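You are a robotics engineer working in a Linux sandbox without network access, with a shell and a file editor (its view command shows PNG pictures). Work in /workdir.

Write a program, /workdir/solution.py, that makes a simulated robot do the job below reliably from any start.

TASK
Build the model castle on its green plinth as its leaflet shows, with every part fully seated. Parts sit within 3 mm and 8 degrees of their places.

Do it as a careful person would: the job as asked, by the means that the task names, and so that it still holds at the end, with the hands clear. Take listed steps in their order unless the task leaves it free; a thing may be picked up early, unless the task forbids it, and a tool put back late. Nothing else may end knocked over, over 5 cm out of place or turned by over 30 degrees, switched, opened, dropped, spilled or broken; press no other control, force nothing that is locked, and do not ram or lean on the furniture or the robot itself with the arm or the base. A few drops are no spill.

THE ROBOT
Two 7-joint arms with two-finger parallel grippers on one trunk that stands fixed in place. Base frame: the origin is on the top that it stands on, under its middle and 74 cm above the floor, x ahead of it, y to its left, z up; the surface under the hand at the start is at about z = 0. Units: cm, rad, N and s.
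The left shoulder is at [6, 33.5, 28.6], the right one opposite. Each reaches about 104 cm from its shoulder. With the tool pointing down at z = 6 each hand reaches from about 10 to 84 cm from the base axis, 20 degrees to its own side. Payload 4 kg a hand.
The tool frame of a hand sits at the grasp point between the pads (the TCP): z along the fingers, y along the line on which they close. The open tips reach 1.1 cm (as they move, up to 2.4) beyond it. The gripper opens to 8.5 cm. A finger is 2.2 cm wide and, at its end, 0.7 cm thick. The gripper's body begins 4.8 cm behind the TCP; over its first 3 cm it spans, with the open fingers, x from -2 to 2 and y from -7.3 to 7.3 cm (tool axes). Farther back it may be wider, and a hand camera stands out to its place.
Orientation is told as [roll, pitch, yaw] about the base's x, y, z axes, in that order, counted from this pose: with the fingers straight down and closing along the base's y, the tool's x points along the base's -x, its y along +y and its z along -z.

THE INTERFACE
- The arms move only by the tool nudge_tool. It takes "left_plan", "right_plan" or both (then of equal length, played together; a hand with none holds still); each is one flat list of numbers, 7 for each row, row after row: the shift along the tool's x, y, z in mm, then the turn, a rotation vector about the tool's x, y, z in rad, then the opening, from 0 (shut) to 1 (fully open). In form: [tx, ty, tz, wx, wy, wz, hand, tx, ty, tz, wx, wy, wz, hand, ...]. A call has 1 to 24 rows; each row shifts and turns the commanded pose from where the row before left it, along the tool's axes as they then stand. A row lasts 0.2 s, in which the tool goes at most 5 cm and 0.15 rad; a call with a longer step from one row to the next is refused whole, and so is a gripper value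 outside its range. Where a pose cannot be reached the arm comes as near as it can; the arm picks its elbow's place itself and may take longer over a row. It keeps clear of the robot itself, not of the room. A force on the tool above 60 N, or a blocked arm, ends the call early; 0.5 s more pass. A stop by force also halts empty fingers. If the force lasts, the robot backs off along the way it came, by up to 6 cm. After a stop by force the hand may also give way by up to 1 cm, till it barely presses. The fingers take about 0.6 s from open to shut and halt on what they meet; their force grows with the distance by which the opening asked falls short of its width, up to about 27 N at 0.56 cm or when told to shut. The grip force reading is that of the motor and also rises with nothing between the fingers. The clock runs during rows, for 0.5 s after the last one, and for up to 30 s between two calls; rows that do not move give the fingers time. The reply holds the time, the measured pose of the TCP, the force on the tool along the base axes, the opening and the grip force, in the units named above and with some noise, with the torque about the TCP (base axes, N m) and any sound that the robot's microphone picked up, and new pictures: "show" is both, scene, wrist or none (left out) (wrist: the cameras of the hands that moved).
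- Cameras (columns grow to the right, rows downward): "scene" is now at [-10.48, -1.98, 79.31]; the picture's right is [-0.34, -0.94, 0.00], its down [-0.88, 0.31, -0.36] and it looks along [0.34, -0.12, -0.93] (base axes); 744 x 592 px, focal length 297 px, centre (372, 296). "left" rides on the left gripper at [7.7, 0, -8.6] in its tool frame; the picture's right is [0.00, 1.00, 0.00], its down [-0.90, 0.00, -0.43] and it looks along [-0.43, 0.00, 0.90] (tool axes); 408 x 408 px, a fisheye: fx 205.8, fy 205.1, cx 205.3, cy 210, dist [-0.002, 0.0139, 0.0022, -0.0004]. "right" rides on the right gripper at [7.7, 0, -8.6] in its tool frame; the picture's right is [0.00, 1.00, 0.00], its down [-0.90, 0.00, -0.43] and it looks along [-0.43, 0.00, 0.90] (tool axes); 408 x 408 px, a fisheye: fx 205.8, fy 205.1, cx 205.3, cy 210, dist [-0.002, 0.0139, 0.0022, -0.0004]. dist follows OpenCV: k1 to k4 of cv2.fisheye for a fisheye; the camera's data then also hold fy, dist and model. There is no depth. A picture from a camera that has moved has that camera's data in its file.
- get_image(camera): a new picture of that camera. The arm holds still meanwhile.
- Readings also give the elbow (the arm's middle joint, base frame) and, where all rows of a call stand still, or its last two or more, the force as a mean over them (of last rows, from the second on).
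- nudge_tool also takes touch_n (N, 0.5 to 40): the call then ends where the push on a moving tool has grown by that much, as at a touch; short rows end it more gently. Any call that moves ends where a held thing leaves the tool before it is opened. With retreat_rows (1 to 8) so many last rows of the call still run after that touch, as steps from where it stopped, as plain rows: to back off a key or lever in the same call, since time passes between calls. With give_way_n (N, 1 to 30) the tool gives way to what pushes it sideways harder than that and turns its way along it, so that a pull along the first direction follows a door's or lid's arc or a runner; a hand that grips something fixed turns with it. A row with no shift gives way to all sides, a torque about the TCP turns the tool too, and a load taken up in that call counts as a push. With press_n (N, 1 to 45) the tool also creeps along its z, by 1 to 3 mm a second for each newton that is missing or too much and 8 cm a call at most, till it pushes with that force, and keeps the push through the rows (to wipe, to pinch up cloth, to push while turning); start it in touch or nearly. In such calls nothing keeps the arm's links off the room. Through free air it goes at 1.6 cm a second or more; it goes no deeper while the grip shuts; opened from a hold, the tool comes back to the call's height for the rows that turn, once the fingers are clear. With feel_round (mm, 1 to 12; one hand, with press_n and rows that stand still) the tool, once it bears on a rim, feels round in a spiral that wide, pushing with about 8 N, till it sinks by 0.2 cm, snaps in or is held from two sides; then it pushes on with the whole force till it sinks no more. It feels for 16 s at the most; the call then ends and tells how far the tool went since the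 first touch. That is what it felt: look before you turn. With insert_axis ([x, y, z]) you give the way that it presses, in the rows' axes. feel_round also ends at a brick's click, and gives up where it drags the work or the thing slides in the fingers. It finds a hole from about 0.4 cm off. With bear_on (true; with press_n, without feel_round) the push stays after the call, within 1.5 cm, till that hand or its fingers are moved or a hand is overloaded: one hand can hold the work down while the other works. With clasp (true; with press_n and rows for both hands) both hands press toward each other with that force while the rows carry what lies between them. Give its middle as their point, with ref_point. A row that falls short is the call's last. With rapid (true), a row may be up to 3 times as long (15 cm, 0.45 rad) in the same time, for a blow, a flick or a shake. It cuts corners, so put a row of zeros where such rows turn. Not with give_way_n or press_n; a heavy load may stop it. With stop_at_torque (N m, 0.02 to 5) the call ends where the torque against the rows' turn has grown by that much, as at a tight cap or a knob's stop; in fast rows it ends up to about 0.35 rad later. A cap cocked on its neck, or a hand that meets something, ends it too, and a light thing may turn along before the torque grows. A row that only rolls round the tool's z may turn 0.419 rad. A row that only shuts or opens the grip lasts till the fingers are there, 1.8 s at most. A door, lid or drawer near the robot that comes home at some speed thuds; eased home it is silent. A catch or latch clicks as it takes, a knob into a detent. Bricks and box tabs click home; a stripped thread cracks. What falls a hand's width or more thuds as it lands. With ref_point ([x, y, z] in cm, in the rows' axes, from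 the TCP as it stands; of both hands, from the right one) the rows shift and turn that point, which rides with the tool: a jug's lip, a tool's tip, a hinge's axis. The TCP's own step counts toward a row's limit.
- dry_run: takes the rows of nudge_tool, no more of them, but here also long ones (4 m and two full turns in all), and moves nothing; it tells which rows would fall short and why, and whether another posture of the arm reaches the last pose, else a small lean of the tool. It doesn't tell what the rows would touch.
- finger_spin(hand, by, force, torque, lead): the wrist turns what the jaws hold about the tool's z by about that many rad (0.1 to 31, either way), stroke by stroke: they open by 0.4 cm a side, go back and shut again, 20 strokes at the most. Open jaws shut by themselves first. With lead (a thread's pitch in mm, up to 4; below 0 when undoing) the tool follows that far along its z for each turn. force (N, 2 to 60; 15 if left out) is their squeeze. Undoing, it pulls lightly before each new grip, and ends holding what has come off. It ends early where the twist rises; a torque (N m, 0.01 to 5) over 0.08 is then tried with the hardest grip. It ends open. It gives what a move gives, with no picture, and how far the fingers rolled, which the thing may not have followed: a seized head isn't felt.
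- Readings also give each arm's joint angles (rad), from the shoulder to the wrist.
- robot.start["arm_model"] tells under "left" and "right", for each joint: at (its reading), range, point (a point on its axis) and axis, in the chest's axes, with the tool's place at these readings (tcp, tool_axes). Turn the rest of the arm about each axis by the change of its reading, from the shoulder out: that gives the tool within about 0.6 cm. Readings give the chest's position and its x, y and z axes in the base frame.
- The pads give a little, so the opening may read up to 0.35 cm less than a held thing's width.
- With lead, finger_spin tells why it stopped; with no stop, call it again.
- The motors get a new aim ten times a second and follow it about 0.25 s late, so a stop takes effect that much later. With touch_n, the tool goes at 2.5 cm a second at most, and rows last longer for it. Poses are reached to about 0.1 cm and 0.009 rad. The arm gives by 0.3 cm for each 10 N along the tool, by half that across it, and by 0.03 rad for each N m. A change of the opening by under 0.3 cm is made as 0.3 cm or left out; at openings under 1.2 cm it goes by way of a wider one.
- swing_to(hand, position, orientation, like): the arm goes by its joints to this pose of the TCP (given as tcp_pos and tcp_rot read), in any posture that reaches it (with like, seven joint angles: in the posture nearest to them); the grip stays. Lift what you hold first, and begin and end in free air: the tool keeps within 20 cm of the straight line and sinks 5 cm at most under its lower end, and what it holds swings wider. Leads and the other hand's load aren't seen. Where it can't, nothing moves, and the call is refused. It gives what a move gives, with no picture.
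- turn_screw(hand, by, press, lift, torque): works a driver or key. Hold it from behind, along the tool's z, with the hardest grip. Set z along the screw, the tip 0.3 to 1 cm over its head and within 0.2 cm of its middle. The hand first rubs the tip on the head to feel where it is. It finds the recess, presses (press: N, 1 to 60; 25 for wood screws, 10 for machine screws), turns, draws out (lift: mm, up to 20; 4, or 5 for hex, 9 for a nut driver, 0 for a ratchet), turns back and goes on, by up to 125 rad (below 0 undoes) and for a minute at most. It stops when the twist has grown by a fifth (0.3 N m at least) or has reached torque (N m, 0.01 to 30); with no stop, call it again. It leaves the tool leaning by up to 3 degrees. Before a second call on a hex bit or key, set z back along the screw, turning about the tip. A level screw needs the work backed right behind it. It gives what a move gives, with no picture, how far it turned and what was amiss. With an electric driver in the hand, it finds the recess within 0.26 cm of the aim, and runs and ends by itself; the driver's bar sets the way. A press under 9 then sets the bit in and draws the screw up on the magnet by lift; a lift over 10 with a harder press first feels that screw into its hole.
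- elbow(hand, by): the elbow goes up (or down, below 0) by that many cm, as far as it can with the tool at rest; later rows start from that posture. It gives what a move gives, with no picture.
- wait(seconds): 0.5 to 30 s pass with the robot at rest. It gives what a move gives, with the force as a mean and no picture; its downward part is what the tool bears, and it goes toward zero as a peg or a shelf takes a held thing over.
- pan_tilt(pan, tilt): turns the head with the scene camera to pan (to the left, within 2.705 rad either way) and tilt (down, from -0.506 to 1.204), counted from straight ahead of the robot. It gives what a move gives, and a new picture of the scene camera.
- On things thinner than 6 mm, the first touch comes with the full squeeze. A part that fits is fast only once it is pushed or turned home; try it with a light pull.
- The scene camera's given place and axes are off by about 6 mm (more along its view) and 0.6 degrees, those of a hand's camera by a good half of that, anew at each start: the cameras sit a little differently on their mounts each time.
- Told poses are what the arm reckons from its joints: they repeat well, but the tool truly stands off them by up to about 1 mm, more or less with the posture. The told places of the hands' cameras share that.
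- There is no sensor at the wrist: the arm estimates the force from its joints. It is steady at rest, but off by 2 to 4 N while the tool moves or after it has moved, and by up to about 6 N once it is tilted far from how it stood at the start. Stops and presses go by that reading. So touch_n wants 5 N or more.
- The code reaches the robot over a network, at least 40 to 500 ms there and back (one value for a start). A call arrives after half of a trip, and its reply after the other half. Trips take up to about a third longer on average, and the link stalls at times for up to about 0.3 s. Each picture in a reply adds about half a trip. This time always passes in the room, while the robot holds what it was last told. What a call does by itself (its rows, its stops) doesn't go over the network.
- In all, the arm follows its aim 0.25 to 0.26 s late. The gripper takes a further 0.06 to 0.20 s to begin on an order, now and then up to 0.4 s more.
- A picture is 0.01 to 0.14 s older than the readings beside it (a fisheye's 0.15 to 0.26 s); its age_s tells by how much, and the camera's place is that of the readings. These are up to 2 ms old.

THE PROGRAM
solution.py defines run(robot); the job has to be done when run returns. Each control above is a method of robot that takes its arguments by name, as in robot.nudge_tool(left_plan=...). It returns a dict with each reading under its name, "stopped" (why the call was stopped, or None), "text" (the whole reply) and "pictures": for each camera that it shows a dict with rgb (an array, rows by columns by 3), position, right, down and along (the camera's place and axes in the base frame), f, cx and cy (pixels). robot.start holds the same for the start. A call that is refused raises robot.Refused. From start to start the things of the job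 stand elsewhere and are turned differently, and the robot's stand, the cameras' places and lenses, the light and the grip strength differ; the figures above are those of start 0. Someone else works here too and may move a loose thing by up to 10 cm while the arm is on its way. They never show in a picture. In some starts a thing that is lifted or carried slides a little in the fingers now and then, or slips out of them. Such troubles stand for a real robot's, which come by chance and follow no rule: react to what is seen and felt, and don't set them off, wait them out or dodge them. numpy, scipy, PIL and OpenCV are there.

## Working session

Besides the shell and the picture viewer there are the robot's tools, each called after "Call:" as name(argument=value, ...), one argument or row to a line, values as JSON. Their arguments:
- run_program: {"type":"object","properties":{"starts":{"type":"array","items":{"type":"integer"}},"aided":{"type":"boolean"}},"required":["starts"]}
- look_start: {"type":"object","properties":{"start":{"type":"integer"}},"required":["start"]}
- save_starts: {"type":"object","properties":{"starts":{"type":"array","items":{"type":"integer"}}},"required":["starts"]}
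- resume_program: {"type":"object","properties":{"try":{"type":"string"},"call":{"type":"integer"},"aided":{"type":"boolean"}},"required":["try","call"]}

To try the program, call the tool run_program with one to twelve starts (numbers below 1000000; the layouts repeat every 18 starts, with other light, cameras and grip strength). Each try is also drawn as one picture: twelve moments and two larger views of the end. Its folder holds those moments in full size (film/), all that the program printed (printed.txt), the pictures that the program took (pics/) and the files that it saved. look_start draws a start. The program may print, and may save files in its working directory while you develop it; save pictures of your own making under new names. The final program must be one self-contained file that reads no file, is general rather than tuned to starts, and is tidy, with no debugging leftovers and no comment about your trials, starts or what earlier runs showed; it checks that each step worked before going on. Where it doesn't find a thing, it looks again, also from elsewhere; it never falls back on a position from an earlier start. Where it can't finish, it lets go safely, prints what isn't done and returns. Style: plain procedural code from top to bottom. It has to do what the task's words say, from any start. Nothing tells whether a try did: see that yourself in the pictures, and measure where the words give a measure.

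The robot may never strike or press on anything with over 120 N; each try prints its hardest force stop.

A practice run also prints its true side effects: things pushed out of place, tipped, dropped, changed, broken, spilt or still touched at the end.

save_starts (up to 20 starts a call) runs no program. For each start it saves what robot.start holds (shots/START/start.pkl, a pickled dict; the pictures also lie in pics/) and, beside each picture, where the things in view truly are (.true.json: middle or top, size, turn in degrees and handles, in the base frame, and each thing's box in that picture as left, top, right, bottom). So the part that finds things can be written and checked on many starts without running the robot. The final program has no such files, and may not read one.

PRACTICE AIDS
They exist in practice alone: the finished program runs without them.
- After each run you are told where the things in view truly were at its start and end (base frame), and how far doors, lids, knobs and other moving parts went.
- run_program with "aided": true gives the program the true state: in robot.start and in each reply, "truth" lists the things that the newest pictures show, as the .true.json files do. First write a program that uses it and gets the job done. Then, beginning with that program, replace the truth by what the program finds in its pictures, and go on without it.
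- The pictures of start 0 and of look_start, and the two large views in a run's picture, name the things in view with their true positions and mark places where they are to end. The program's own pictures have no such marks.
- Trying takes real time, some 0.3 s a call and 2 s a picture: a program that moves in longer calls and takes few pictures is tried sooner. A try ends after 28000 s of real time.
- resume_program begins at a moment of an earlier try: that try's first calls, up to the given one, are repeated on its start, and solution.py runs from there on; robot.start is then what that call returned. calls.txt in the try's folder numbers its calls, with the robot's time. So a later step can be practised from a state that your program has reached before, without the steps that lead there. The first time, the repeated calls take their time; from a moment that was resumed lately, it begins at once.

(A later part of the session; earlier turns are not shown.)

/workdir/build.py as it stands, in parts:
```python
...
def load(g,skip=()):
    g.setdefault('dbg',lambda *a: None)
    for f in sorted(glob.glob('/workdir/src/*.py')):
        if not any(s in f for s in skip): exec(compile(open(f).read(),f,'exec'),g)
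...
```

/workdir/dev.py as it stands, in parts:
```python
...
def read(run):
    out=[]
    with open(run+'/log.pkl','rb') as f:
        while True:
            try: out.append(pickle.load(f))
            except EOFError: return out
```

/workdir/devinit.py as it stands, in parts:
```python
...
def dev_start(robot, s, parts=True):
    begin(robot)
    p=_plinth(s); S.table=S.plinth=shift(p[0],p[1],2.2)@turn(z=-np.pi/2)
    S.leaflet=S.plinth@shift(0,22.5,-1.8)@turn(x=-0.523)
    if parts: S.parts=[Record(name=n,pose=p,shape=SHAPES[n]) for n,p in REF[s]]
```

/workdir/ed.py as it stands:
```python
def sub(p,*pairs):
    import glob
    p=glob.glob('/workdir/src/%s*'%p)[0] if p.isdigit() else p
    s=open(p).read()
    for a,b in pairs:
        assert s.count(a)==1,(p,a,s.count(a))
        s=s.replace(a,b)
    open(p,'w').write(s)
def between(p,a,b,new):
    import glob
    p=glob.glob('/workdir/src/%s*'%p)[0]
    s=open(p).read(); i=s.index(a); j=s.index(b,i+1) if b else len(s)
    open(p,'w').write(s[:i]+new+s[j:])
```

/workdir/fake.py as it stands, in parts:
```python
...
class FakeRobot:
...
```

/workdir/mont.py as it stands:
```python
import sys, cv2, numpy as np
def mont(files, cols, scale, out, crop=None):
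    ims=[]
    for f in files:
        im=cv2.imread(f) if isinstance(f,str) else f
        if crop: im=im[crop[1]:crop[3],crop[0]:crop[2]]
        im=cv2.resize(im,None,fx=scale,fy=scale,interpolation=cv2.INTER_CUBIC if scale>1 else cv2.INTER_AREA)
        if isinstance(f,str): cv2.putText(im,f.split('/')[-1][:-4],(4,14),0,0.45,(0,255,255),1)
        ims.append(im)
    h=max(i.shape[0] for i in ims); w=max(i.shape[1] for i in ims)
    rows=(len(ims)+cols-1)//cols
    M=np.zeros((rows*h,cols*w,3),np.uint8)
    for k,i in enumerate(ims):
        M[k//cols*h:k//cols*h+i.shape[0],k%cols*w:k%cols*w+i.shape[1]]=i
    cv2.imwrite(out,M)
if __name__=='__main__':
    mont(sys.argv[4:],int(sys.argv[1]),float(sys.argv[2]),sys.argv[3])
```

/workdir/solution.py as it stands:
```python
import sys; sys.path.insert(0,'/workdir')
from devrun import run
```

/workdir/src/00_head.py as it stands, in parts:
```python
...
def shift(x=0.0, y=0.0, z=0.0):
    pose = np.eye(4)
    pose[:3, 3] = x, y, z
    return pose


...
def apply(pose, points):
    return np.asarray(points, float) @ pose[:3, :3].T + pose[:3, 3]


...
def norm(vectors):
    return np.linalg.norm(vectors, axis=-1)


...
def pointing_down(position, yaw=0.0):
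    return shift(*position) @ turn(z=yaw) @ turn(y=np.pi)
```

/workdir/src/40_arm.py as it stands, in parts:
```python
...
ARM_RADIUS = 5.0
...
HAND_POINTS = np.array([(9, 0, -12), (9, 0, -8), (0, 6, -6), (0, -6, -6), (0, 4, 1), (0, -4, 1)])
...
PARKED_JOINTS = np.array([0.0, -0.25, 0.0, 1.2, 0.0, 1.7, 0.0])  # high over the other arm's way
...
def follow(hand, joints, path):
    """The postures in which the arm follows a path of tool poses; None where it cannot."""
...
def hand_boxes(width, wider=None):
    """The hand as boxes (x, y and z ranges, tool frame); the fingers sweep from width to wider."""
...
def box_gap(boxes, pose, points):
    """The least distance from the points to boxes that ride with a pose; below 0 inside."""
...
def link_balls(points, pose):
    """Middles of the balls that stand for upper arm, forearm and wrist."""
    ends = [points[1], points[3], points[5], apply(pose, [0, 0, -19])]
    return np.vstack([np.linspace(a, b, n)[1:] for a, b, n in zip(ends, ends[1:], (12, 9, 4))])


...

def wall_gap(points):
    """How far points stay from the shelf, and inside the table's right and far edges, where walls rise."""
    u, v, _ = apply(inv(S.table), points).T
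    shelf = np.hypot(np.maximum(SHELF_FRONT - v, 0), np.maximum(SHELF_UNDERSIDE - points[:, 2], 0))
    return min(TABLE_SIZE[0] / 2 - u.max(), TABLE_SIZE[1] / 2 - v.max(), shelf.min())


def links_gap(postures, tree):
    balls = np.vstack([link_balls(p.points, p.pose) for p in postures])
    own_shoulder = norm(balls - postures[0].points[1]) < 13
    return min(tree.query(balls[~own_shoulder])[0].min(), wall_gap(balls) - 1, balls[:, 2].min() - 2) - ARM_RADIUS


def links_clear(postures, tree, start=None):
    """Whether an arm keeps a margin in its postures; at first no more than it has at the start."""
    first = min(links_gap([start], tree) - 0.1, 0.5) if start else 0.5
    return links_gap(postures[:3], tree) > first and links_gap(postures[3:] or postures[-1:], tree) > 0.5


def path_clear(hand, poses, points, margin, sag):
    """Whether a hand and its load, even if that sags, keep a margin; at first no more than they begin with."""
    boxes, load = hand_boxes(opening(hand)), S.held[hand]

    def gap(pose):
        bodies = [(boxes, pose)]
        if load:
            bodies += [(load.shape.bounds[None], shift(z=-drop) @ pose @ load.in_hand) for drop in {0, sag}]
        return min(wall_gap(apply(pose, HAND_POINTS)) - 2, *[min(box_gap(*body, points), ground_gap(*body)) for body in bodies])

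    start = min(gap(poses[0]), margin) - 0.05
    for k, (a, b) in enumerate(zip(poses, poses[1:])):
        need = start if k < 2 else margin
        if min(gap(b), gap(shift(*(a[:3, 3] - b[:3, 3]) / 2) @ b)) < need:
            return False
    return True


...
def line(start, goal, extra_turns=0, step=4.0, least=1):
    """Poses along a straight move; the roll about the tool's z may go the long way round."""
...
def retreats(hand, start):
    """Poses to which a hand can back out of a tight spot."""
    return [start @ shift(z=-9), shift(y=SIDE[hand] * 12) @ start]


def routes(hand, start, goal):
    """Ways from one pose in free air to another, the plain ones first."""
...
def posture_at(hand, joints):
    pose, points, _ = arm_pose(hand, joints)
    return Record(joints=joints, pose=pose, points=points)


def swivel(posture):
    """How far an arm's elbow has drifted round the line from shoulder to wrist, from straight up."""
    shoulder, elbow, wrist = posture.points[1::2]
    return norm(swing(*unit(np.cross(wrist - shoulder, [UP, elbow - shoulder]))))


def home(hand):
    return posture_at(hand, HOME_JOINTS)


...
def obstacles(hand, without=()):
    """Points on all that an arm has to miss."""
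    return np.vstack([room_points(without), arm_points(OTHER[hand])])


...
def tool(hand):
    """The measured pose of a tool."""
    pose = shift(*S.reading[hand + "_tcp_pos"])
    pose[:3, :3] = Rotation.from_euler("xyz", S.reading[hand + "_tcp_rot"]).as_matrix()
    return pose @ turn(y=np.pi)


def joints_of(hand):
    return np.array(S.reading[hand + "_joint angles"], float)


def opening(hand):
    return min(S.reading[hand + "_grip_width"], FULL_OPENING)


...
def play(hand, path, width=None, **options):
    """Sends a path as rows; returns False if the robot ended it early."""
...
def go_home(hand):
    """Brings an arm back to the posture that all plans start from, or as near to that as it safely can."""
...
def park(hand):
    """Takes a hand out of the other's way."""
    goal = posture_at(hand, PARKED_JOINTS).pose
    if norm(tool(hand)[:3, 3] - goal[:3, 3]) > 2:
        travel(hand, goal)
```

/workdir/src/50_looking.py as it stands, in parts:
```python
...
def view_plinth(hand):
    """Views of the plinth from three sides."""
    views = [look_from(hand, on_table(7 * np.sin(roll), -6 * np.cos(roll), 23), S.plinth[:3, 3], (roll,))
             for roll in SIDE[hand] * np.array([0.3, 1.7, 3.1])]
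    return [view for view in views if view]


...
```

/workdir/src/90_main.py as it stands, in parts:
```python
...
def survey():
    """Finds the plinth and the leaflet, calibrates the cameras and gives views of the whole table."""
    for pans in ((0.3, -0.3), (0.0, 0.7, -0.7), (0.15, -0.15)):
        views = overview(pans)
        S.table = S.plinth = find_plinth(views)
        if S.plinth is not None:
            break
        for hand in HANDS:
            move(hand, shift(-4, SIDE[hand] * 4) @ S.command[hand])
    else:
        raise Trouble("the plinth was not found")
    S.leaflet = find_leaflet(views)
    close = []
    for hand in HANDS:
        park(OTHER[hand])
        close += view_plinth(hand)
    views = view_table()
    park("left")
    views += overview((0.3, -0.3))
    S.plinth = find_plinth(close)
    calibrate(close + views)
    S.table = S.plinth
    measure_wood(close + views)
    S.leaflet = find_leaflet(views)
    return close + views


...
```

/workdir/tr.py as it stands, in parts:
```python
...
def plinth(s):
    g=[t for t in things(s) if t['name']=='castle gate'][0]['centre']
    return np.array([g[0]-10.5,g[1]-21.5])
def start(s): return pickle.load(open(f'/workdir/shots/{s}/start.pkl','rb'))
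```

```bash
cd /workdir && cat devrun.py && cat t3.py t9.py t7.py t11.py fake.py | head -220; cat rv.py
```

```text
"""dev harness: from devrun import run"""
import sys,os,time,pickle,traceback; sys.path.insert(0,'/workdir')
os.environ.setdefault('OMP_NUM_THREADS','1'); os.environ.setdefault('OPENBLAS_NUM_THREADS','1')
import build as _build, dev
import numpy as np
OPT=dict(cached=True,steps=None,overlay=True)
_f=None; _t0=time.time(); _n=[0]
def _fmt(a):
    if isinstance(a,(float,np.floating)): return '%.2f'%a
    if isinstance(a,np.ndarray) and a.ndim==1: return '['+' '.join(('%.2f' if abs(a).max()>0.06 else '%.3f')%x for x in a)+']'
    if isinstance(a,(list,tuple)): return '('+' '.join(_fmt(x) for x in a)+')'
    return str(a)
def dbg(*a,show=None):
    global _f
    if _f is None: _f=open('dbg.txt','w')
    tag=''
    if show is not None and OPT['overlay']:
        os.makedirs('ov',exist_ok=True); _n[0]+=1; v,things=show; tag=' <ov%d>'%_n[0]
        pickle.dump(({k:x for k,x in vars(v).items() if k!='smooth'},[(next((n for n,q in SHAPES.items() if q is sh),'plinth'),p) for sh,p in things],dict(S.mount),S.plinth,dict(S.wood),
            [(p.name,p.pose) for p in S.parts],S.robot.truth,{h:(tool(h),opening(h)) for h in HANDS}),open('ov/%d.pkl'%_n[0],'wb'))
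    _f.write('%4d %4.0f | '%(S.robot.n,time.time()-_t0)+' '.join(_fmt(x) for x in a)[:400]+tag+'\n'); _f.flush()
_build.load(globals())
exec(open('/workdir/devinit.py').read())
def truth_of(part,pose):
    c=apply(pose,part.shape.middle)
    T=[t for t in S.robot.truth if TRUE.get(t['name'])==part.name]
    return min(T,key=lambda t:norm(t['centre']-c)) if T else None
def truth_error(part,pose=None,step=None):
    pose=seat_of(step) if step is not None else part.pose if pose is None else pose
    t=truth_of(part,pose)
    if t is None: return 'T?'
    e=apply(pose,part.shape.middle)-t['centre']
    yaw=np.degrees(np.arctan2(pose[1,0],pose[0,0])); tilt=np.degrees(np.arccos(np.clip(pose[2,2],-1,1)))
    return 'T%s yaw%+.0f tilt %.0f/%s'%('['+' '.join('%.2f'%x for x in e)+']',wrap(yaw-t['yaw'],360/min(part.shape.turns,4)) if part.shape.turns<5 else 0,tilt,t['tilt'])
_real_run,_survey,_find_parts=run,survey,find_parts
def _load(s):
    V,st=pickle.load(open('/workdir/cache/survey%d.pkl'%(s%18),'rb'))
    for k in ('plinth','mount','wood','leaflet'): setattr(S,k,st[k])
    for v in V: v.smooth=cv2.GaussianBlur(np.float32(v.rgb),(0,0),.6)
    S.table=S.plinth; S.leaflet=find_leaflet(V)
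    return V
def survey():
    s=START
    if OPT['cached'] and 36<=s<54 and os.path.exists('/workdir/cache/survey%d.pkl'%(s%18)):
        V=_load(s); park('left'); park('right'); return V
    V=_survey()
    if 36<=s<54:
        W=[Record(**{k:x for k,x in vars(v).items() if k!='smooth'}) for v in V]
        pickle.dump((W,{k:getattr(S,k) for k in ('plinth','mount','wood','leaflet')}),open('/workdir/cache/survey%d.pkl'%(s%18),'wb'))
    return V
def run(robot):
    global START
    START=int(os.getcwd().split('start')[-1])
    try: _real_run(dev.Log(robot))
    except Exception:
        dbg('CRASH',traceback.format_exc()[-380:]); print(traceback.format_exc()[-250:]); dump_state('crash.pkl')
    print('built',len(S.built),'calls',S.robot.n,'real',round(time.time()-_t0))
def dump_state(name):
    def strip(p): return {k:x for k,x in vars(p).items() if k not in('shape','views')}
    idx=lambda q: next((i for i,p in enumerate(S.parts) if p is q),None)
    st={k:x for k,x in vars(S).items() if k not in('robot','parts','holders','held','built','reading')}
    pickle.dump((st,{k:x for k,x in S.reading.items() if k!='pictures'},[strip(p) for p in S.parts],[(next(n for n,q in HOLDERS.items() if q is h.shape),h.pose) for h in S.holders],
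        {h:idx(p) for h,p in S.held.items()},{k:idx(p) for k,p in S.built.items()}),open(name,'wb'))
def load_state(name):
    st,S.reading,parts,holders,held,built=pickle.load(open(name,'rb')); vars(S).update(st)
    S.parts=[Record(shape=SHAPES[p['name']],views=[],**p) for p in parts]; S.holders=[Record(shape=HOLDERS[n],pose=p) for n,p in holders]
    S.held={h:None if i is None else S.parts[i] for h,i in held.items()}; S.built={k:S.parts[i] for k,i in built.items()}
def _trouble_init(self,*a):
    Exception.__init__(self,*a)
    if isinstance(getattr(S,'robot',None),dev.Log): dbg('TROUBLE',*a); TROUBLES.append(a[0]); dump_state('state%d.pkl'%S.robot.n)
Trouble.__init__=_trouble_init
def prepare():
    c='/workdir/cache/grips.pkl'; import hashlib,inspect as I
    key=hashlib.md5((open('/workdir/src/10_shapes.py').read()+open('/workdir/src/60_planning.py').read().split('def symmetries')[0]+open('/workdir/src/40_arm.py').read().split('def tip_reach')[1].split('def box_points')[0]).encode()).hexdigest()
    try: k,G=pickle.load(open(c,'rb')); assert k==key
    except Exception:
        G={n:_grips(sh) for n,sh in SHAPES.items()}; pickle.dump((key,G),open(c+str(os.getpid()),'wb')); os.replace(c+str(os.getpid()),c)
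    for n,sh in SHAPES.items(): sh.grips=G[n]
_grips=grips
def grips(shape):
    if not hasattr(shape,'grips'): prepare()
    return shape.grips
# ---- scenarios (scen.json): a subset of steps, then trials with an injected slide or drop
import json
PEND=[None]
_build_all,_steps_left,_close_on,_travel=build,steps_left,close_on,travel
SUBSET=[None]
def steps_left(): return [s for s in _steps_left() if SUBSET[0] is None or s in SUBSET[0]]
def close_on(hand,part,grip,to_ground=False):
    t=PEND[0]
    if not(t and 'slide' in t and STEPS[t['step']][0]==part.name): return _close_on(hand,part,grip,to_ground)
    PEND[0]=None; x,z,a=t['slide']; sl=shift(x=x,z=z)@turn(y=a)
    _close_on(hand,part,Record(**{**vars(grip),'pose':grip.pose@inv(sl)}))
    part.in_hand=part.as_taken=inv(sl)@part.as_taken; part.grip=grip; dbg('INJECT slide',x,z,a)
def travel(hand,goal,then=(),margin=1.5):
    t=PEND[0]; part=S.held[hand]
    if not(t and 'drop' in t and part and STEPS[t['step']][0]==part.name): return _travel(hand,goal,then,margin)
    PEND[0]=None
    if 'via' in t: _travel(hand,shift(*on_table(*t['via'],0)[:2]-S.command[hand][:2,3],max(0,goal[2,3]-S.command[hand][2,3]))@S.command[hand])
    path=find_route(hand,goal,then,margin,tidy=False); k=max(1,int(len(path)*t['drop']))
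    if k>1: play(hand,path[:k-1])
    dbg('INJECT drop',tool(hand)[:3,3]-S.plinth[:3,3])
    w=opening(hand); S.held[hand]=None; play(hand,path[k-1:k+1],w+.6); S.held[hand]=part
    set_fingers(hand,0); order('wait',seconds=1)
def verdict(step):
    if step not in S.built: return 'NOT BUILT'
    S.robot.get_image(camera='scene'); return truth_error(S.built[step],None,step)
def build():
    sc=json.load(open('/workdir/scen.json')).get(str(START)) if os.path.exists('/workdir/scen.json') else None
    if not sc: return _build_all()
    bad=set(); global work_on
    def limited(step,real=work_on):
        if len(TROUBLES)>=4 and len(set(TROUBLES[-4:]))==1: raise GiveUp
        real(step)
    work_on=limited
    for t in sc['trials']:
        if STEPS[t['step']][1] in bad: bad.add(t['step']); continue
        if t['step'] in S.built: unbuild(t['step'])
        SUBSET[0]=[s for s in sc['steps'] if s<=t['step'] and s not in bad]; n=S.robot.n; PEND[0]=t; TROUBLES.clear()
        try: _build_all()
        except GiveUp: pass
        dbg('TRIAL',t,S.robot.n-n,verdict(t['step']))
        if t['step'] not in S.built:
            bad.add(t['step']); clear_away()
class GiveUp(Exception): pass
TROUBLES=[]
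_check_castle=check_castle
def check_castle(hand,steps):
    if SUBSET[0] is not None and sys._getframe(1).f_code.co_name=='work_on' and SUBSET[0][-1]!=14 and not S.disturbed: return
    _check_castle(hand,steps)
from devrun import *
import devrun as D, sys
exec(open('fake.py').read().replace('globals().update','D.__dict__.update'))
D.dbg=lambda *a,**k:None
D.photograph=lambda c: Record(camera=c)
for s in map(int,sys.argv[1:]):
    r=FakeRobot(s); D.dev_start(r,s); out=[]; t=time.time()
    try:
        n=0
        for h in HANDS: park(OTHER[h]); n+=len(view_plinth(h))
        n2=len(view_table()); out+=[n,n2]
        for p in S.parts[::2]:
            for h in HANDS: out.append(len(views_round(h,centre(p))))
        for h in HANDS: park(h)
    except Trouble as e: out.append(str(e))
    print(s,S.plinth[:2,3].round(),out,joints_of('left').round(1)[[0,2]],joints_of('right').round(1)[[0,2]],r.rows,getattr(r,'swings',0),getattr(r,'elbows',0),round(time.time()-t),flush=True)
from rv import *
np.set_printoptions(precision=2,suppress=True,linewidth=200)
D.dbg=lambda *a,**k:None
prepare(); load_state('runs/022_start47/state532.pkl')
for h in HANDS: print(h,tool(h)[:3,3],tool(h)[:3,2],joints_of(h),opening(h),S.held[h] and S.held[h].name)
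hand='right'; points=obstacles(hand); tree=cKDTree(points); now=posture_at(hand,joints_of(hand)); now.pose=S.command[hand]
print('gap',box_gap(hand_boxes(opening(hand)),now.pose,points),links_gap([now],tree))
for goal in (posture_at(hand,PARKED_JOINTS).pose,home(hand).pose,*retreats(hand,now.pose)):
    out=[]
    for path in routes(hand,now.pose,goal):
        P=follow(hand,now.joints,path)
        out.append('f' if not P else 'l' if not links_clear(P,tree,now) else 'p' if not path_clear(hand,[now.pose,*path],points,1.5,0) else 'OK')
    print(''.join(out))
from rv import *
import sys
np.set_printoptions(precision=2,suppress=True,linewidth=200)
D.dbg=lambda *a,**k:None
prepare()
for f,name,step in (('021_start46/state802','flag',14),('022_start40/state255','flag',14),('022_start47/state297','portcullis',5),('022_start47/state307','portcullis',5),('022_start48/state297','portcullis',5)):
    load_state('runs/%s.pkl'%f); S.dead_ends=[]
    part=[p for p in S.parts if p.name==name][0]; t=time.time()
    at_rest=settled(part.shape,part.pose); d=distance(part.shape,at_rest,part.pose)
    if d<.4: part.pose=at_rest
    P=plan_pick(part,step)
    print(f,'hover %.2f d %.2f'%(hovering(part.shape,part.pose),d),P and (P.hand,P.action,P.width,P.margin,round(P.cost,2),round(slant(part.pose@P.spin@P.pose),2)),'%.0fs'%(time.time()-t))
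from rv import *
np.set_printoptions(precision=2,suppress=True,linewidth=200)
D.dbg=lambda *a,**k:None
prepare(); R=RV('022_start40'); load_state('runs/022_start40/state255.pkl'); rd=S.reading
part=[p for p in S.parts if p.name=='flag'][0]; H=S.holders[1]
mont([draw(R.view(n),[(part.shape,part.pose),(H.shape,H.pose)],z=5,r=45,gain=1.3) for n in R.images(245,255)[-3:]],3,1,'v/ov.png'); S.reading=rd
print(part.pose,H.pose[:3,3]); S.dead_ends=[]
works,ways=ways_on(part,14); n=0
pts=room_points([part])
for g in sorted(grips_for(part),key=lambda g:g.cost):
    pose=part.pose@g.pose
    if slant(pose)<1.15:
        b=hand_boxes(g.width,g.width+.7); gg=ground_gap(b,pose); bg=box_gap(b,pose,pts)
        if gg>-.15 and bg>0.05 and n<12: n+=1; print('c%.2f sl%.2f gg%.2f bg%.2f'%(g.cost,slant(pose),gg,bg),g.pose[:3,3],'%.2f'%slant(g.pose),[works[h](pose,g.width,g.width+.7,.15) for h in HANDS],[[f(h,g) is not None for a,f in ways[3:]] for h in HANDS])
"""Kinematic stand-in for the robot (development only); exec() after build.load."""
from tr import start as _start
class FakeRobot:
    class Refused(Exception): pass
    def __init__(s,n):
        s.start=_start(n); s.r={k:v for k,v in s.start.items() if k!='pictures'}; s.calls=0; s.rows=0
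        s.q={h:np.array(s.start[h+'_joint angles']) for h in HANDS}; s.cmd={}
        for h in HANDS:
            p=shift(*s.r[h+'_tcp_pos']); p[:3,:3]=Rotation.from_euler('xyz',s.r[h+'_tcp_rot']).as_matrix(); s.cmd[h]=p@turn(y=np.pi)
    def nudge_tool(s,**kw):
        s.calls+=1; s.r=dict(s.r); s.r['stopped']=None; s.r['text']=''
        for h in HANDS:
            if h+'_plan' not in kw: continue
            R=np.array(kw[h+'_plan']).reshape(-1,7); assert len(R)<=24; s.rows+=len(R)
            for r in R:
                assert norm(r[:3])<=50 and norm(r[3:6])<=.15,r
                g=s.cmd[h]@shift(*r[:3]/10)@turn(*r[3:6]); globals().update(JOINT_MARGIN=0); P=follow(h,s.q[h],[g]); globals().update(JOINT_MARGIN=.08)
                if P is None: s.r['text']='out of reach'; break
                s.cmd[h]=g; s.q[h]=P[0].joints
            s.r[h+'_tcp_pos']=s.cmd[h][:3,3].copy(); s.r[h+'_tcp_rot']=Rotation.from_matrix((s.cmd[h]@turn(y=-np.pi))[:3,:3]).as_euler('xyz')
            s.r[h+'_joint angles']=s.q[h]; s.r[h+'_grip_width']=R[-1,6]*8.5
        return s.r
    def swing_to(s,hand,position,orientation,like):
        h=hand; s.swings=getattr(s,'swings',0)+1; s.calls+=1; s.r=dict(s.r)
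        s.q[h]=np.array(like); s.cmd[h]=arm_pose(h,s.q[h])[0]; s.r[h+'_tcp_pos']=np.array(position); s.r[h+'_tcp_rot']=orientation; s.r[h+'_joint angles']=s.q[h]; return s.r
    def elbow(s,hand,by):
        h=hand; s.elbows=getattr(s,'elbows',0)+1; q=s.q[h]; Z=[]
        for _ in range(100):
            pose,points,axes=arm_pose(h,q); n=np.linalg.svd(np.vstack([np.cross(axes,pose[:3,3]-points).T,axes.T]))[2][-1]
            q=max((q+.03*k*n for k in (1,-1)),key=lambda q:arm_pose(h,q)[1][3,2]); Z.append((q,arm_pose(h,q)[1][3,2]))
        q=next(q for q,z in Z if z>Z[-1][1]-.5); P=follow(h,q,[s.cmd[h]])
        if P: s.q[h]=P[0].joints; s.r=dict(s.r); s.r[h+'_joint angles']=s.q[h]
        return s.r
    def get_image(s,camera): return {}
    def pan_tilt(s,**k): return s.r
"""rebuild views of a run: RV('018_start36').view(n)"""
from devrun import *
import devrun as D, json, glob, dev
from PIL import Image
from ov import draw, load_ov
from mont import mont
class RV:
    def __init__(s,run):
        s.d=glob.glob('/workdir/runs/%s*'%run)[0]; s.L=dev.read(s.d); s.run=run; s.R=[]; last={}
        for name,kw,r in s.L: last={**last,**r}; s.R.append(last)
        st=s.L[0][2]
        S.arm_model={h:{k:np.array(v) for k,v in st['arm_model'][h].items()} for h in HANDS}; S.chest=np.array(st['chest position']); S.robot_points=robot_points()
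        s.log=[l for l in open(s.d+'/dbg.txt').read().split('\n') if l[:4].strip().isdigit()]
        fs=sorted((f for f in glob.glob(s.d+'/pics/*.png') if not f.split('/')[-1].startswith('000_')),key=lambda f:int(f.split('/')[-1].split('_')[0]))
        ns=[n for n,(name,kw,r) in enumerate(s.L) if name in('get_image','pan_tilt')]; assert len(ns)==len(fs),(len(ns),len(fs)); s.files=dict(zip(ns,fs))
    def ov(s,n): return load_ov(s.run,n)
    def images(s,a,b): return [n for n in range(a,b+1) if s.L[n][0]=='get_image']
    def view(s,n):
        cam=s.L[n][1]['camera']; f=s.files[n][:-4]
        p=json.load(open(f+'.json')); p['rgb']=np.array(Image.open(f+'.png').convert('RGB')); S.reading=s.R[n]
        v=make_view(p,cam); v.blockers=[(FIXED_BOXES,np.eye(4))]+[b for h in HANDS for b in arm_blockers(h,h==cam)]
        v.truth=s.R[n]['truth']; v.n=n; return v
    def find(s,word): return [(int(l[:4]),l) for l in s.log if word in l]
```

```bash
cd /workdir && cat runs/025_start45/dbg.txt | head; ls runs/025_start45 runs/025_start46 | head -60; cat > t14.py <<'EOF'
from rv import *
import sys
np.set_printoptions(precision=2,suppress=True,linewidth=200)
D.dbg=lambda *a,**k:None
import glob
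f=sorted(glob.glob('runs/025_start45/state*.pkl'))[0]
st,S.reading,*_=pickle.load(open(f,'rb')); vars(S).update(st); S.parts=[];S.holders=[];S.held=dict.fromkeys(HANDS);S.built={}
for h in HANDS: print(h,tool(h)[:3,3],tool(h)[:3,2],joints_of(h),opening(h))
print(S.plinth[:3,3],S.leaflet[:3,3])
hand='left'; points=obstacles(hand); tree=cKDTree(points); now=posture_at(hand,joints_of(hand)); now.pose=S.command[hand]
print('gap',box_gap(hand_boxes(opening(hand)),now.pose,points),links_gap([now],tree))
for goal in (posture_at(hand,PARKED_JOINTS).pose,home(hand).pose,*retreats(hand,now.pose)):
    out=[]
    for path in routes(hand,now.pose,goal):
        P=follow(hand,now.joints,path)
        out.append('f' if not P else 'l' if not links_clear(P,tree,now) else 'p' if not path_clear(hand,[now.pose,*path],points,1.5,0) else 'OK')
    print(goal[:3,3],''.join(out))
EOF
python3 t14.py
```

```text
   1   10 | TROUBLE the left hand did not get there: no way
runs/025_start45:
calls.txt
dbg.txt
film
film.png
log.pkl
pics
printed.txt
solution.py
state1.pkl

runs/025_start46:
calls.txt
dbg.txt
film
film.png
log.pkl
ov
pics
printed.txt
solution.py
state185.pkl
state247.pkl
state279.pkl
state287.pkl
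state295.pkl
state301.pkl
state84.pkl
left [45.18 53.42 27.66] [-0. -0. -1.] [-0.04  0.38  0.65  1.55 -0.24  1.29 -2.43] 8.5
right [37.4   3.63 25.88] [ 0.  0. -1.] [ 0.86  0.45  0.    1.43 -0.    1.26  2.29] 8.5
[25.49  6.55  2.21] [47.3   6.68  0.44]
gap 3.0 0.8189957547925681
[35.79 32.86 60.37] flfflfflfflffffffffffflfflf
[35.72 14.62 26.16] fpffpffpfflffffffffffflffpf
[45.19 53.47 36.63] lfflfflfflffffffffffflfflff
[45.17 65.45 27.63] OKffOKffOKfflffffffffffflffOKff
```

```bash
cd /workdir && ls shots | wc -l; cat tr.py | head -30; cat devinit.py; python3 - <<'EOF'
import pickle,glob,numpy as np
np.set_printoptions(precision=0,suppress=True,linewidth=200)
L=[]
for f in sorted(glob.glob('shots/*/start.pkl'),key=lambda f:int(f.split('/')[1])):
    s=pickle.load(open(f,'rb')); L.append([int(f.split('/')[1]),*s['left_tcp_pos'],*s['right_tcp_pos']])
print(np.array(L))
EOF
```

```text
28
import json, pickle, numpy as np
def things(s):
    out=[];seen=set()
    for c in ['scene','left','right']:
        for t in json.load(open(f'/workdir/shots/{s}/pics/000_{c}.true.json'))['things']:
            k=(t['name'],tuple(t['centre']))
            if k not in seen: seen.add(k); out.append(t)
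    return out
def plinth(s):
    g=[t for t in things(s) if t['name']=='castle gate'][0]['centre']
    return np.array([g[0]-10.5,g[1]-21.5])
def start(s): return pickle.load(open(f'/workdir/shots/{s}/start.pkl','rb'))
from tr import things as _things, plinth as _plinth
import pickle
TRUE={'short castle wall':'short wall','long castle wall':'long wall','castle keep':'keep','castle gate':'gate','portcullis':'portcullis','gatehouse top':'gatehouse top','grey tower foot':'tower foot','white turret':'turret','blue turret roof':'roof','keep battlement':'battlement','red flag':'flag'}
REF=pickle.load(open('/workdir/cache/ref.pkl','rb'))
def dev_start(robot, s, parts=True):
    begin(robot)
    p=_plinth(s); S.table=S.plinth=shift(p[0],p[1],2.2)@turn(z=-np.pi/2)
    S.leaflet=S.plinth@shift(0,22.5,-1.8)@turn(x=-0.523)
    if parts: S.parts=[Record(name=n,pose=p,shape=SHAPES[n]) for n,p in REF[s]]
[[    0.    43.    15.    35.    48.   -25.    28.]
 [    1.    45.    11.    28.    46.   -29.    35.]
 [    2.    50.    21.    26.    43.   -17.    33.]
 [    3.    46.    28.    30.    36.    -9.    34.]
 [    4.    46.    43.    33.    38.    -2.    25.]
 [    5.    42.    18.    28.    43.   -17.    29.]
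 [    6.    44.    32.    28.    37.    -4.    28.]
 [    7.    49.    47.    27.    37.    -4.    34.]
 [    8.    42.    46.    28.    37.     7.    25.]
 [    9.    39.    38.    36.    38.    -2.    30.]
 [   10.    45.    11.    29.    42.   -19.    34.]
 [   11.    40.    23.    34.    44.   -12.    32.]
 [   12.    35.    14.    35.    43.   -16.    32.]
 [   13.    52.    37.    31.    44.   -15.    33.]
 [   14.    48.    34.    26.    37.    -7.    34.]
 [   15.    49.    49.    29.    37.    -5.    32.]
 [   16.    39.    24.    29.    46.    -6.    29.]
 [   17.    44.    32.    32.    37.    -4.    31.]
 [   18.    45.     8.    32.    38.   -26.    35.]
 [   19.    44.    12.    33.    47.   -27.    28.]
 [   21.    47.    27.    28.    44.   -13.    29.]
 [   25.    43.    40.    26.    38.    -2.    25.]
 [   26.    39.    49.    36.    38.     1.    31.]
 [   28.    44.    12.    32.    41.   -21.    33.]
 [   36.    45.    10.    31.    46.   -29.    29.]
 [ 1000.    43.    16.    29.    46.   -29.    25.]
 [ 5003.    47.    40.    27.    45.   -10.    28.]
 [77777.    46.    38.    26.    37.    -4.    31.]]
```

```bash
cd /workdir && cp -r src src_bak8 && echo '{}' > scen.json && cat ed.py && python3 - <<'EOF'
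from ed import *
sub('40',("""    return [start @ shift(z=-9), shift(y=SIDE[hand] * 12) @ start]""",
"""    return [start @ shift(z=-9), shift(x=-12) @ start, shift(y=SIDE[hand] * 12) @ start]"""))
EOF
cat > t15.py <<'EOF'
from devrun import *
import devrun as D, sys
exec(open('fake.py').read().replace('globals().update','D.__dict__.update'))
D.dbg=lambda *a,**k:None
D.photograph=lambda c: Record(camera=c)
rng=np.random.default_rng(int(sys.argv[1]))
for s in range(18):
  res=[]
  for k in range(3):
    r=FakeRobot(s); D.dev_start(r,s,parts=False)
    for h in HANDS:
        p=tool(h)[:3,3]; g=np.array([rng.uniform(35,52),p[1]+rng.uniform(-6,6),rng.uniform(25,36)])
        g[0]=min(g[0],S.plinth[0,3]+24)
        play(h,line(tool(h),pointing_down(g)))
    at=[tool(h)[:3,3].round().tolist() for h in HANDS]
    try:
        n=0
        for h in HANDS: park(OTHER[h]); n+=len(view_plinth(h))
        res.append(n)
    except Trouble as e: res.append((str(e),at,S.plinth[:2,3].round()))
  print(s,res,flush=True)
EOF
(timeout 560 python3 t15.py 1 > o1 2>&1 &  timeout 560 python3 t15.py 2 > o2 2>&1; wait); cat o1 o2
```

```text
def sub(p,*pairs):
    import glob
    p=glob.glob('/workdir/src/%s*'%p)[0] if p.isdigit() else p
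    s=open(p).read()
    for a,b in pairs:
        assert s.count(a)==1,(p,a,s.count(a))
        s=s.replace(a,b)
    open(p,'w').write(s)
def between(p,a,b,new):
    import glob
    p=glob.glob('/workdir/src/%s*'%p)[0]
    s=open(p).read(); i=s.index(a); j=s.index(b,i+1) if b else len(s)
    open(p,'w').write(s[:i]+new+s[j:])
0 [6, 6, 6]
1 [6, 6, 6]
2 [4, 6, 6]
3 [6, 6, 6]
4 [6, 6, ('the left hand did not get there: no way', [[49.0, 37.0, 34.0], [38.0, -3.0, 28.0]], array([30., 12.]))]
5 [6, 6, 6]
6 [6, 6, 6]
7 [6, 6, 6]
8 [6, 6, 6]
9 [4, 6, 4]
10 [6, 6, 6]
11 [3, 3, 4]
12 [6, 6, 6]
13 [6, 4, 6]
14 [6, 6, 6]
15 [6, 6, 6]
16 [6, 6, 6]
17 [6, 6, 6]
0 [6, 6, 6]
1 [6, 6, 6]
2 [6, 4, 6]
3 [6, 6, 6]
4 [5, 6, 6]
5 [6, 6, 6]
6 [6, 6, 6]
7 [6, 6, 6]
8 [6, 6, 6]
9 [6, 3, 3]
10 [6, 6, 6]
11 [3, 3, 3]
12 [6, 6, 6]
13 [4, 4, 3]
14 [6, 6, 6]
15 [6, 6, 6]
16 [6, 6, 6]
17 [6, 6, 6]
```

```bash
cd /workdir && cat > t16.py <<'EOF'
from devrun import *
import devrun as D, sys
np.set_printoptions(precision=2,suppress=True,linewidth=200)
exec(open('fake.py').read().replace('globals().update','D.__dict__.update'))
D.dbg=lambda *a,**k:None
D.photograph=lambda c: Record(camera=c)
def why(hand,goal):
    points=obstacles(hand); tree=cKDTree(points); now=posture_at(hand,joints_of(hand)); now.pose=S.command[hand]; out=[]
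    for path in routes(hand,now.pose,goal):
        P=follow(hand,now.joints,path)
        out.append('f' if not P else 's' if swivel(P[-1])>.6 else 'l' if not links_clear(P,tree,now) else 'p' if not path_clear(hand,[now.pose,*path],points,1.5,0) else 'OK')
    return ''.join(out)+' gap %.2f %.2f'%(links_gap([now],tree),wall_gap(link_balls(now.points,now.pose)))
for s in (11,13,9):
    r=FakeRobot(s); D.dev_start(r,s,parts=False); print(s,S.plinth[:2,3])
    for h in HANDS:
        park(OTHER[h]); print(h,tool(h)[:3,3],joints_of(h),why(h,home(h).pose)); print(len(view_plinth(h)))
r=FakeRobot(4); D.dev_start(r,4,parts=False)
for h,g in zip(HANDS,[[49.0, 37.0, 34.0], [38.0, -3.0, 28.0]]): play(h,line(tool(h),pointing_down(g)))
park('right'); print(joints_of('left'),why('left',home('left').pose)); print(len(view_plinth('left')),tool('left')[:3,3]); print(why('left',posture_at('left',PARKED_JOINTS).pose))
for g in retreats('left',tool('left')): print(why('left',g))
EOF
python3 t16.py
```

```text
11 [30.5  1.5]
left [39.74 23.18 33.79] [ 2.31 -0.61  1.36  1.68  0.59  1.6   2.16] ffffffffffffffffffffffffOKfffff gap 2.77 11.34
0
right [ 35.76 -32.84  60.34] [-0.33 -0.25 -0.17  1.2  -0.12  1.71  0.11] OKffOKffOKffOKffOKffOKffOKfffffOKffOKff gap 4.57 24.21
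3
13 [30.5 11.5]
left [51.59 37.45 30.91] [ 0.62  0.56  1.22  1.43 -0.52  1.51 -2.56] flfflfflfflffffffffffflffOKfflf gap -2.37 3.63
3
right [ 35.78 -32.86  60.34] [-0.55 -0.26 -0.27  1.19 -0.2   1.72  0.19] OKffOKffOKffOKffOKffOKffOKfffffOKfflff gap 4.50 16.56
1
9 [25.5  6.5]
left [39.3  37.53 35.59] [ 1.92 -0.71  1.19  1.67  0.66  1.74  2.43] ffffffffffffffffffffffffOKfffff gap 0.66 6.66
3
right [ 35.78 -32.88  60.36] [ 0.42 -0.27  0.21  1.21  0.15  1.71 -0.14] OKffOKffOKffOKffOKffOKffOKfffffOKffOKff gap 4.55 16.54
3
[ 0.66  0.44  1.19  1.44 -0.41  1.54 -2.63] flfflfflfflffffffffffflffffflf gap -3.92 2.08
0 [49. 37. 34.]
fsffsffsffsfffffffffffsffffflf gap -3.92 2.08
sffsffsffsfffffffffffsffffflff gap -3.92 2.08
ffffffffffffffffffffffffffffff gap -3.92 2.08
sffsffsffsfffffffffffsfffffsff gap -3.92 2.08
```

```bash
cd /workdir && grep -n "wall_gap\|links_gap" src/*.py && python3 - <<'EOF'
from ed import *
between('40','def wall_gap','def path_clear','''def wall_gaps(points):
    """How far points stay from the shelf, and inside the table's right and far edges, where walls rise."""
    u, v, _ = np.moveaxis(apply(inv(S.table), points), -1, 0)
    shelf = np.hypot(np.maximum(SHELF_FRONT - v, 0), np.maximum(SHELF_UNDERSIDE - points[..., 2], 0))
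    return np.min([TABLE_SIZE[0] / 2 - u, TABLE_SIZE[1] / 2 - v, shelf], 0)


def links_gaps(postures, tree):
    """How much room an arm has in each of its postures."""
    balls = np.array([link_balls(p.points, p.pose) for p in postures])
    own_shoulder = norm(balls - postures[0].points[1]) < 13
    things = np.where(own_shoulder, np.inf, tree.query(balls, distance_upper_bound=2 * ARM_RADIUS)[0])
    return np.min([things, wall_gaps(balls) - 1, balls[..., 2] - 2], 0).min(1) - ARM_RADIUS


def links_clear(postures, tree, start=None):
    """Whether an arm keeps a margin in its postures, or at least gains room where it starts with too little."""
    gaps = links_gaps([start or postures[0], *postures], tree)
    need = np.minimum(np.maximum.accumulate(gaps) - 0.1, 0.5) if start else 0.5
    return (gaps > need).all()


''')
sub('40',("min(wall_gap(apply(pose, HAND_POINTS)) - 2,","min(wall_gaps(apply(pose, HAND_POINTS)).min() - 2,"))
sub('90',("""    for hand in HANDS:
        park(OTHER[hand])
        close += view_plinth(hand)
""","""    park_both()
    for hand in HANDS:
        park(OTHER[hand])
        close += view_plinth(hand)
"""))
open('src/40_arm.py','a').write('''

def park_both():
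    """Parks the arms from whatever postures they are in; one may have to make way for the other."""
    for hand in HANDS * 2:
        if abs(joints_of(hand) - PARKED_JOINTS).max() > 0.6:
            with suppress(Trouble):
                go_home(hand)
                park(hand)
''')
EOF
sed -i 's/^        n=0$/        n=0; park_both()/' t15.py
(timeout 560 python3 t15.py 1 > o1 2>&1 &  timeout 560 python3 t15.py 2 > o2 2>&1; wait); cat o1 o2 | grep -v "6, 6, 6"
```

```text
src/40_arm.py:142:def wall_gap(points):
src/40_arm.py:149:def links_gap(postures, tree):
src/40_arm.py:152:    return min(tree.query(balls[~own_shoulder])[0].min(), wall_gap(balls) - 1, balls[:, 2].min() - 2) - ARM_RADIUS
src/40_arm.py:157:    first = min(links_gap([start], tree) - 0.1, 0.5) if start else 0.5
src/40_arm.py:158:    return links_gap(postures[:3], tree) > first and links_gap(postures[3:] or postures[-1:], tree) > 0.5
src/40_arm.py:169:        return min(wall_gap(apply(pose, HAND_POINTS)) - 2, *[min(box_gap(*body, points), ground_gap(*body)) for body in bodies])
```

```bash
cd /workdir && cat build.py && python3 build.py && wc solution.py && python3 -c "import ast;ast.parse(open('solution.py').read())" && grep -c dbg solution.py
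```

```text
import glob,sys
def source(skip=()):
    return ''.join(l for f in sorted(glob.glob('/workdir/src/*.py')) for l in open(f) if not l.strip().startswith('dbg('))
def load(g,skip=()):
    g.setdefault('dbg',lambda *a: None)
    for f in sorted(glob.glob('/workdir/src/*.py')):
        if not any(s in f for s in skip): exec(compile(open(f).read(),f,'exec'),g)
if __name__=='__main__':
    open('/workdir/solution.py','w').write(source().rstrip()+'\n')
  2239  13889 107423 solution.py
0
```

Call:
run_program(
  starts=[101,103],
)

```text
start 101: the program ran to its end; ended at 1438 s after 642 calls; force stops 0; side effects: none; picture: runs/026_start101/film.png
truly, at the start (base frame, cm): long castle wall middle [30.5, -14.0, 3.2], turned 179.0 degrees; short castle wall middle [33.6, -24.1, 3.2], turned -22.0 degrees; short castle wall middle [36.3, -38.5, 2.8], turned -67.0 degrees; castle gate middle [41.0, 23.0, 4.2], turned -90.0 degrees; portcullis middle [32.5, -18.5, 4.6], turned -90.0 degrees; gatehouse top middle [45.1, 31.2, 2.5], turned 1.0 degrees; grey tower foot middle [35.0, 26.9, 3.1], turned 11.0 degrees; white turret middle [16.6, 23.5, 2.8], turned -39.0 degrees; blue turret roof middle [16.6, 13.6, 2.7], turned -22.0 degrees; grey tower foot middle [47.0, 20.5, 3.1], turned -33.0 degrees; white turret middle [44.2, 37.7, 3.1], turned -120.0 degrees; blue turret roof middle [33.2, 38.0, 3.0], turned -77.0 degrees; castle keep middle [27.4, -36.3, 5.0], turned 114.0 degrees; keep battlement middle [18.2, -6.2, 2.3], turned -135.0 degrees; red flag middle [41.5, -33.6, 3.5], turned -90.0 degrees; castle leaflet middle [64.3, 0.1, 13.3], turned -90.0 degrees
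truly, at the end (base frame, cm): long castle wall middle [35.7, 1.6, 3.9], turned 90.0 degrees; short castle wall middle [32.2, -6.4, 3.9], turned 180.0 degrees; short castle wall middle [32.1, 9.6, 3.9], turned -180.0 degrees; castle gate middle [27.0, 1.6, 4.9], turned -90.0 degrees; portcullis middle [27.0, 1.6, 5.3], turned 90.0 degrees; gatehouse top middle [26.9, 1.6, 8.4], turned 90.0 degrees; grey tower foot middle [26.9, -6.4, 4.4], turned -105.0 degrees; white turret middle [26.9, 9.6, 8.0], turned -176.0 degrees; blue turret roof middle [27.0, 9.6, 11.5], turned -113.0 degrees; grey tower foot middle [26.9, 9.6, 4.4], turned 94.0 degrees; white turret middle [26.9, -6.4, 8.0], turned 151.0 degrees; blue turret roof middle [26.9, -6.3, 11.5], turned -168.0 degrees; castle keep middle [31.7, 1.5, 5.7], turned -90.0 degrees; keep battlement middle [31.7, 1.5, 10.4], turned -90.0 degrees; red flag middle [31.7, 0.4, 12.9], turned -91.0 degrees
tower foot: the tower foot has slid in the left hand
The castle is built.

start 103: the program ran to its end; ended at 1246 s after 603 calls; force stops 0; side effects: none; picture: runs/026_start103/film.png
truly, at the start (base frame, cm): long castle wall middle [46.3, -9.7, 3.2], turned 86.0 degrees; short castle wall middle [45.1, -22.7, 3.2], turned -114.0 degrees; short castle wall middle [37.1, -17.7, 3.2], turned 127.0 degrees; castle gate middle [41.0, 33.0, 4.2], turned -90.0 degrees; portcullis middle [32.5, -8.5, 4.6], turned -90.0 degrees; gatehouse top middle [47.2, 36.5, 2.5], turned 26.0 degrees; grey tower foot middle [16.2, 11.9, 2.7], turned -111.0 degrees; white turret middle [19.9, 30.7, 3.1], turned 39.0 degrees; blue turret roof middle [25.5, 49.4, 3.0], turned -23.0 degrees; grey tower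 foot middle [45.0, 11.3, 3.1], turned -11.0 degrees; white turret middle [31.5, 37.5, 3.1], turned -90.0 degrees; blue turret roof middle [33.7, 44.4, 3.0], turned 17.0 degrees; castle keep middle [25.9, -32.2, 2.0], turned -25.0 degrees; keep battlement middle [18.9, -26.5, 2.0], turned 156.0 degrees; red flag middle [41.5, -23.5, 3.5], turned -90.0 degrees; castle leaflet middle [61.4, 9.8, 13.3], turned -87.0 degrees
truly, at the end (base frame, cm): long castle wall middle [35.7, 11.6, 3.9], turned -90.0 degrees; short castle wall middle [32.1, 3.6, 3.9], turned -180.0 degrees; short castle wall middle [32.1, 19.6, 3.9], turned 0.0 degrees; castle gate middle [27.0, 11.6, 4.9], turned 90.0 degrees; portcullis middle [27.0, 11.6, 5.3], turned 90.0 degrees; gatehouse top middle [27.0, 11.6, 8.4], turned -90.0 degrees; grey tower foot middle [27.0, 3.6, 4.4], turned -90.0 degrees; white turret middle [27.0, 3.6, 8.0], turned -88.0 degrees; blue turret roof middle [27.0, 3.7, 11.5], turned 17.0 degrees; grey tower foot middle [26.9, 19.6, 4.4], turned -118.0 degrees; white turret middle [27.0, 19.6, 8.0], turned -134.0 degrees; blue turret roof middle [27.0, 19.7, 11.5], turned -73.0 degrees; castle keep middle [31.8, 11.6, 5.7], turned 0.0 degrees; keep battlement middle [31.7, 11.5, 10.4], turned -90.0 degrees; red flag middle [31.6, 10.5, 12.9], turned -96.0 degrees
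The castle is built.
```

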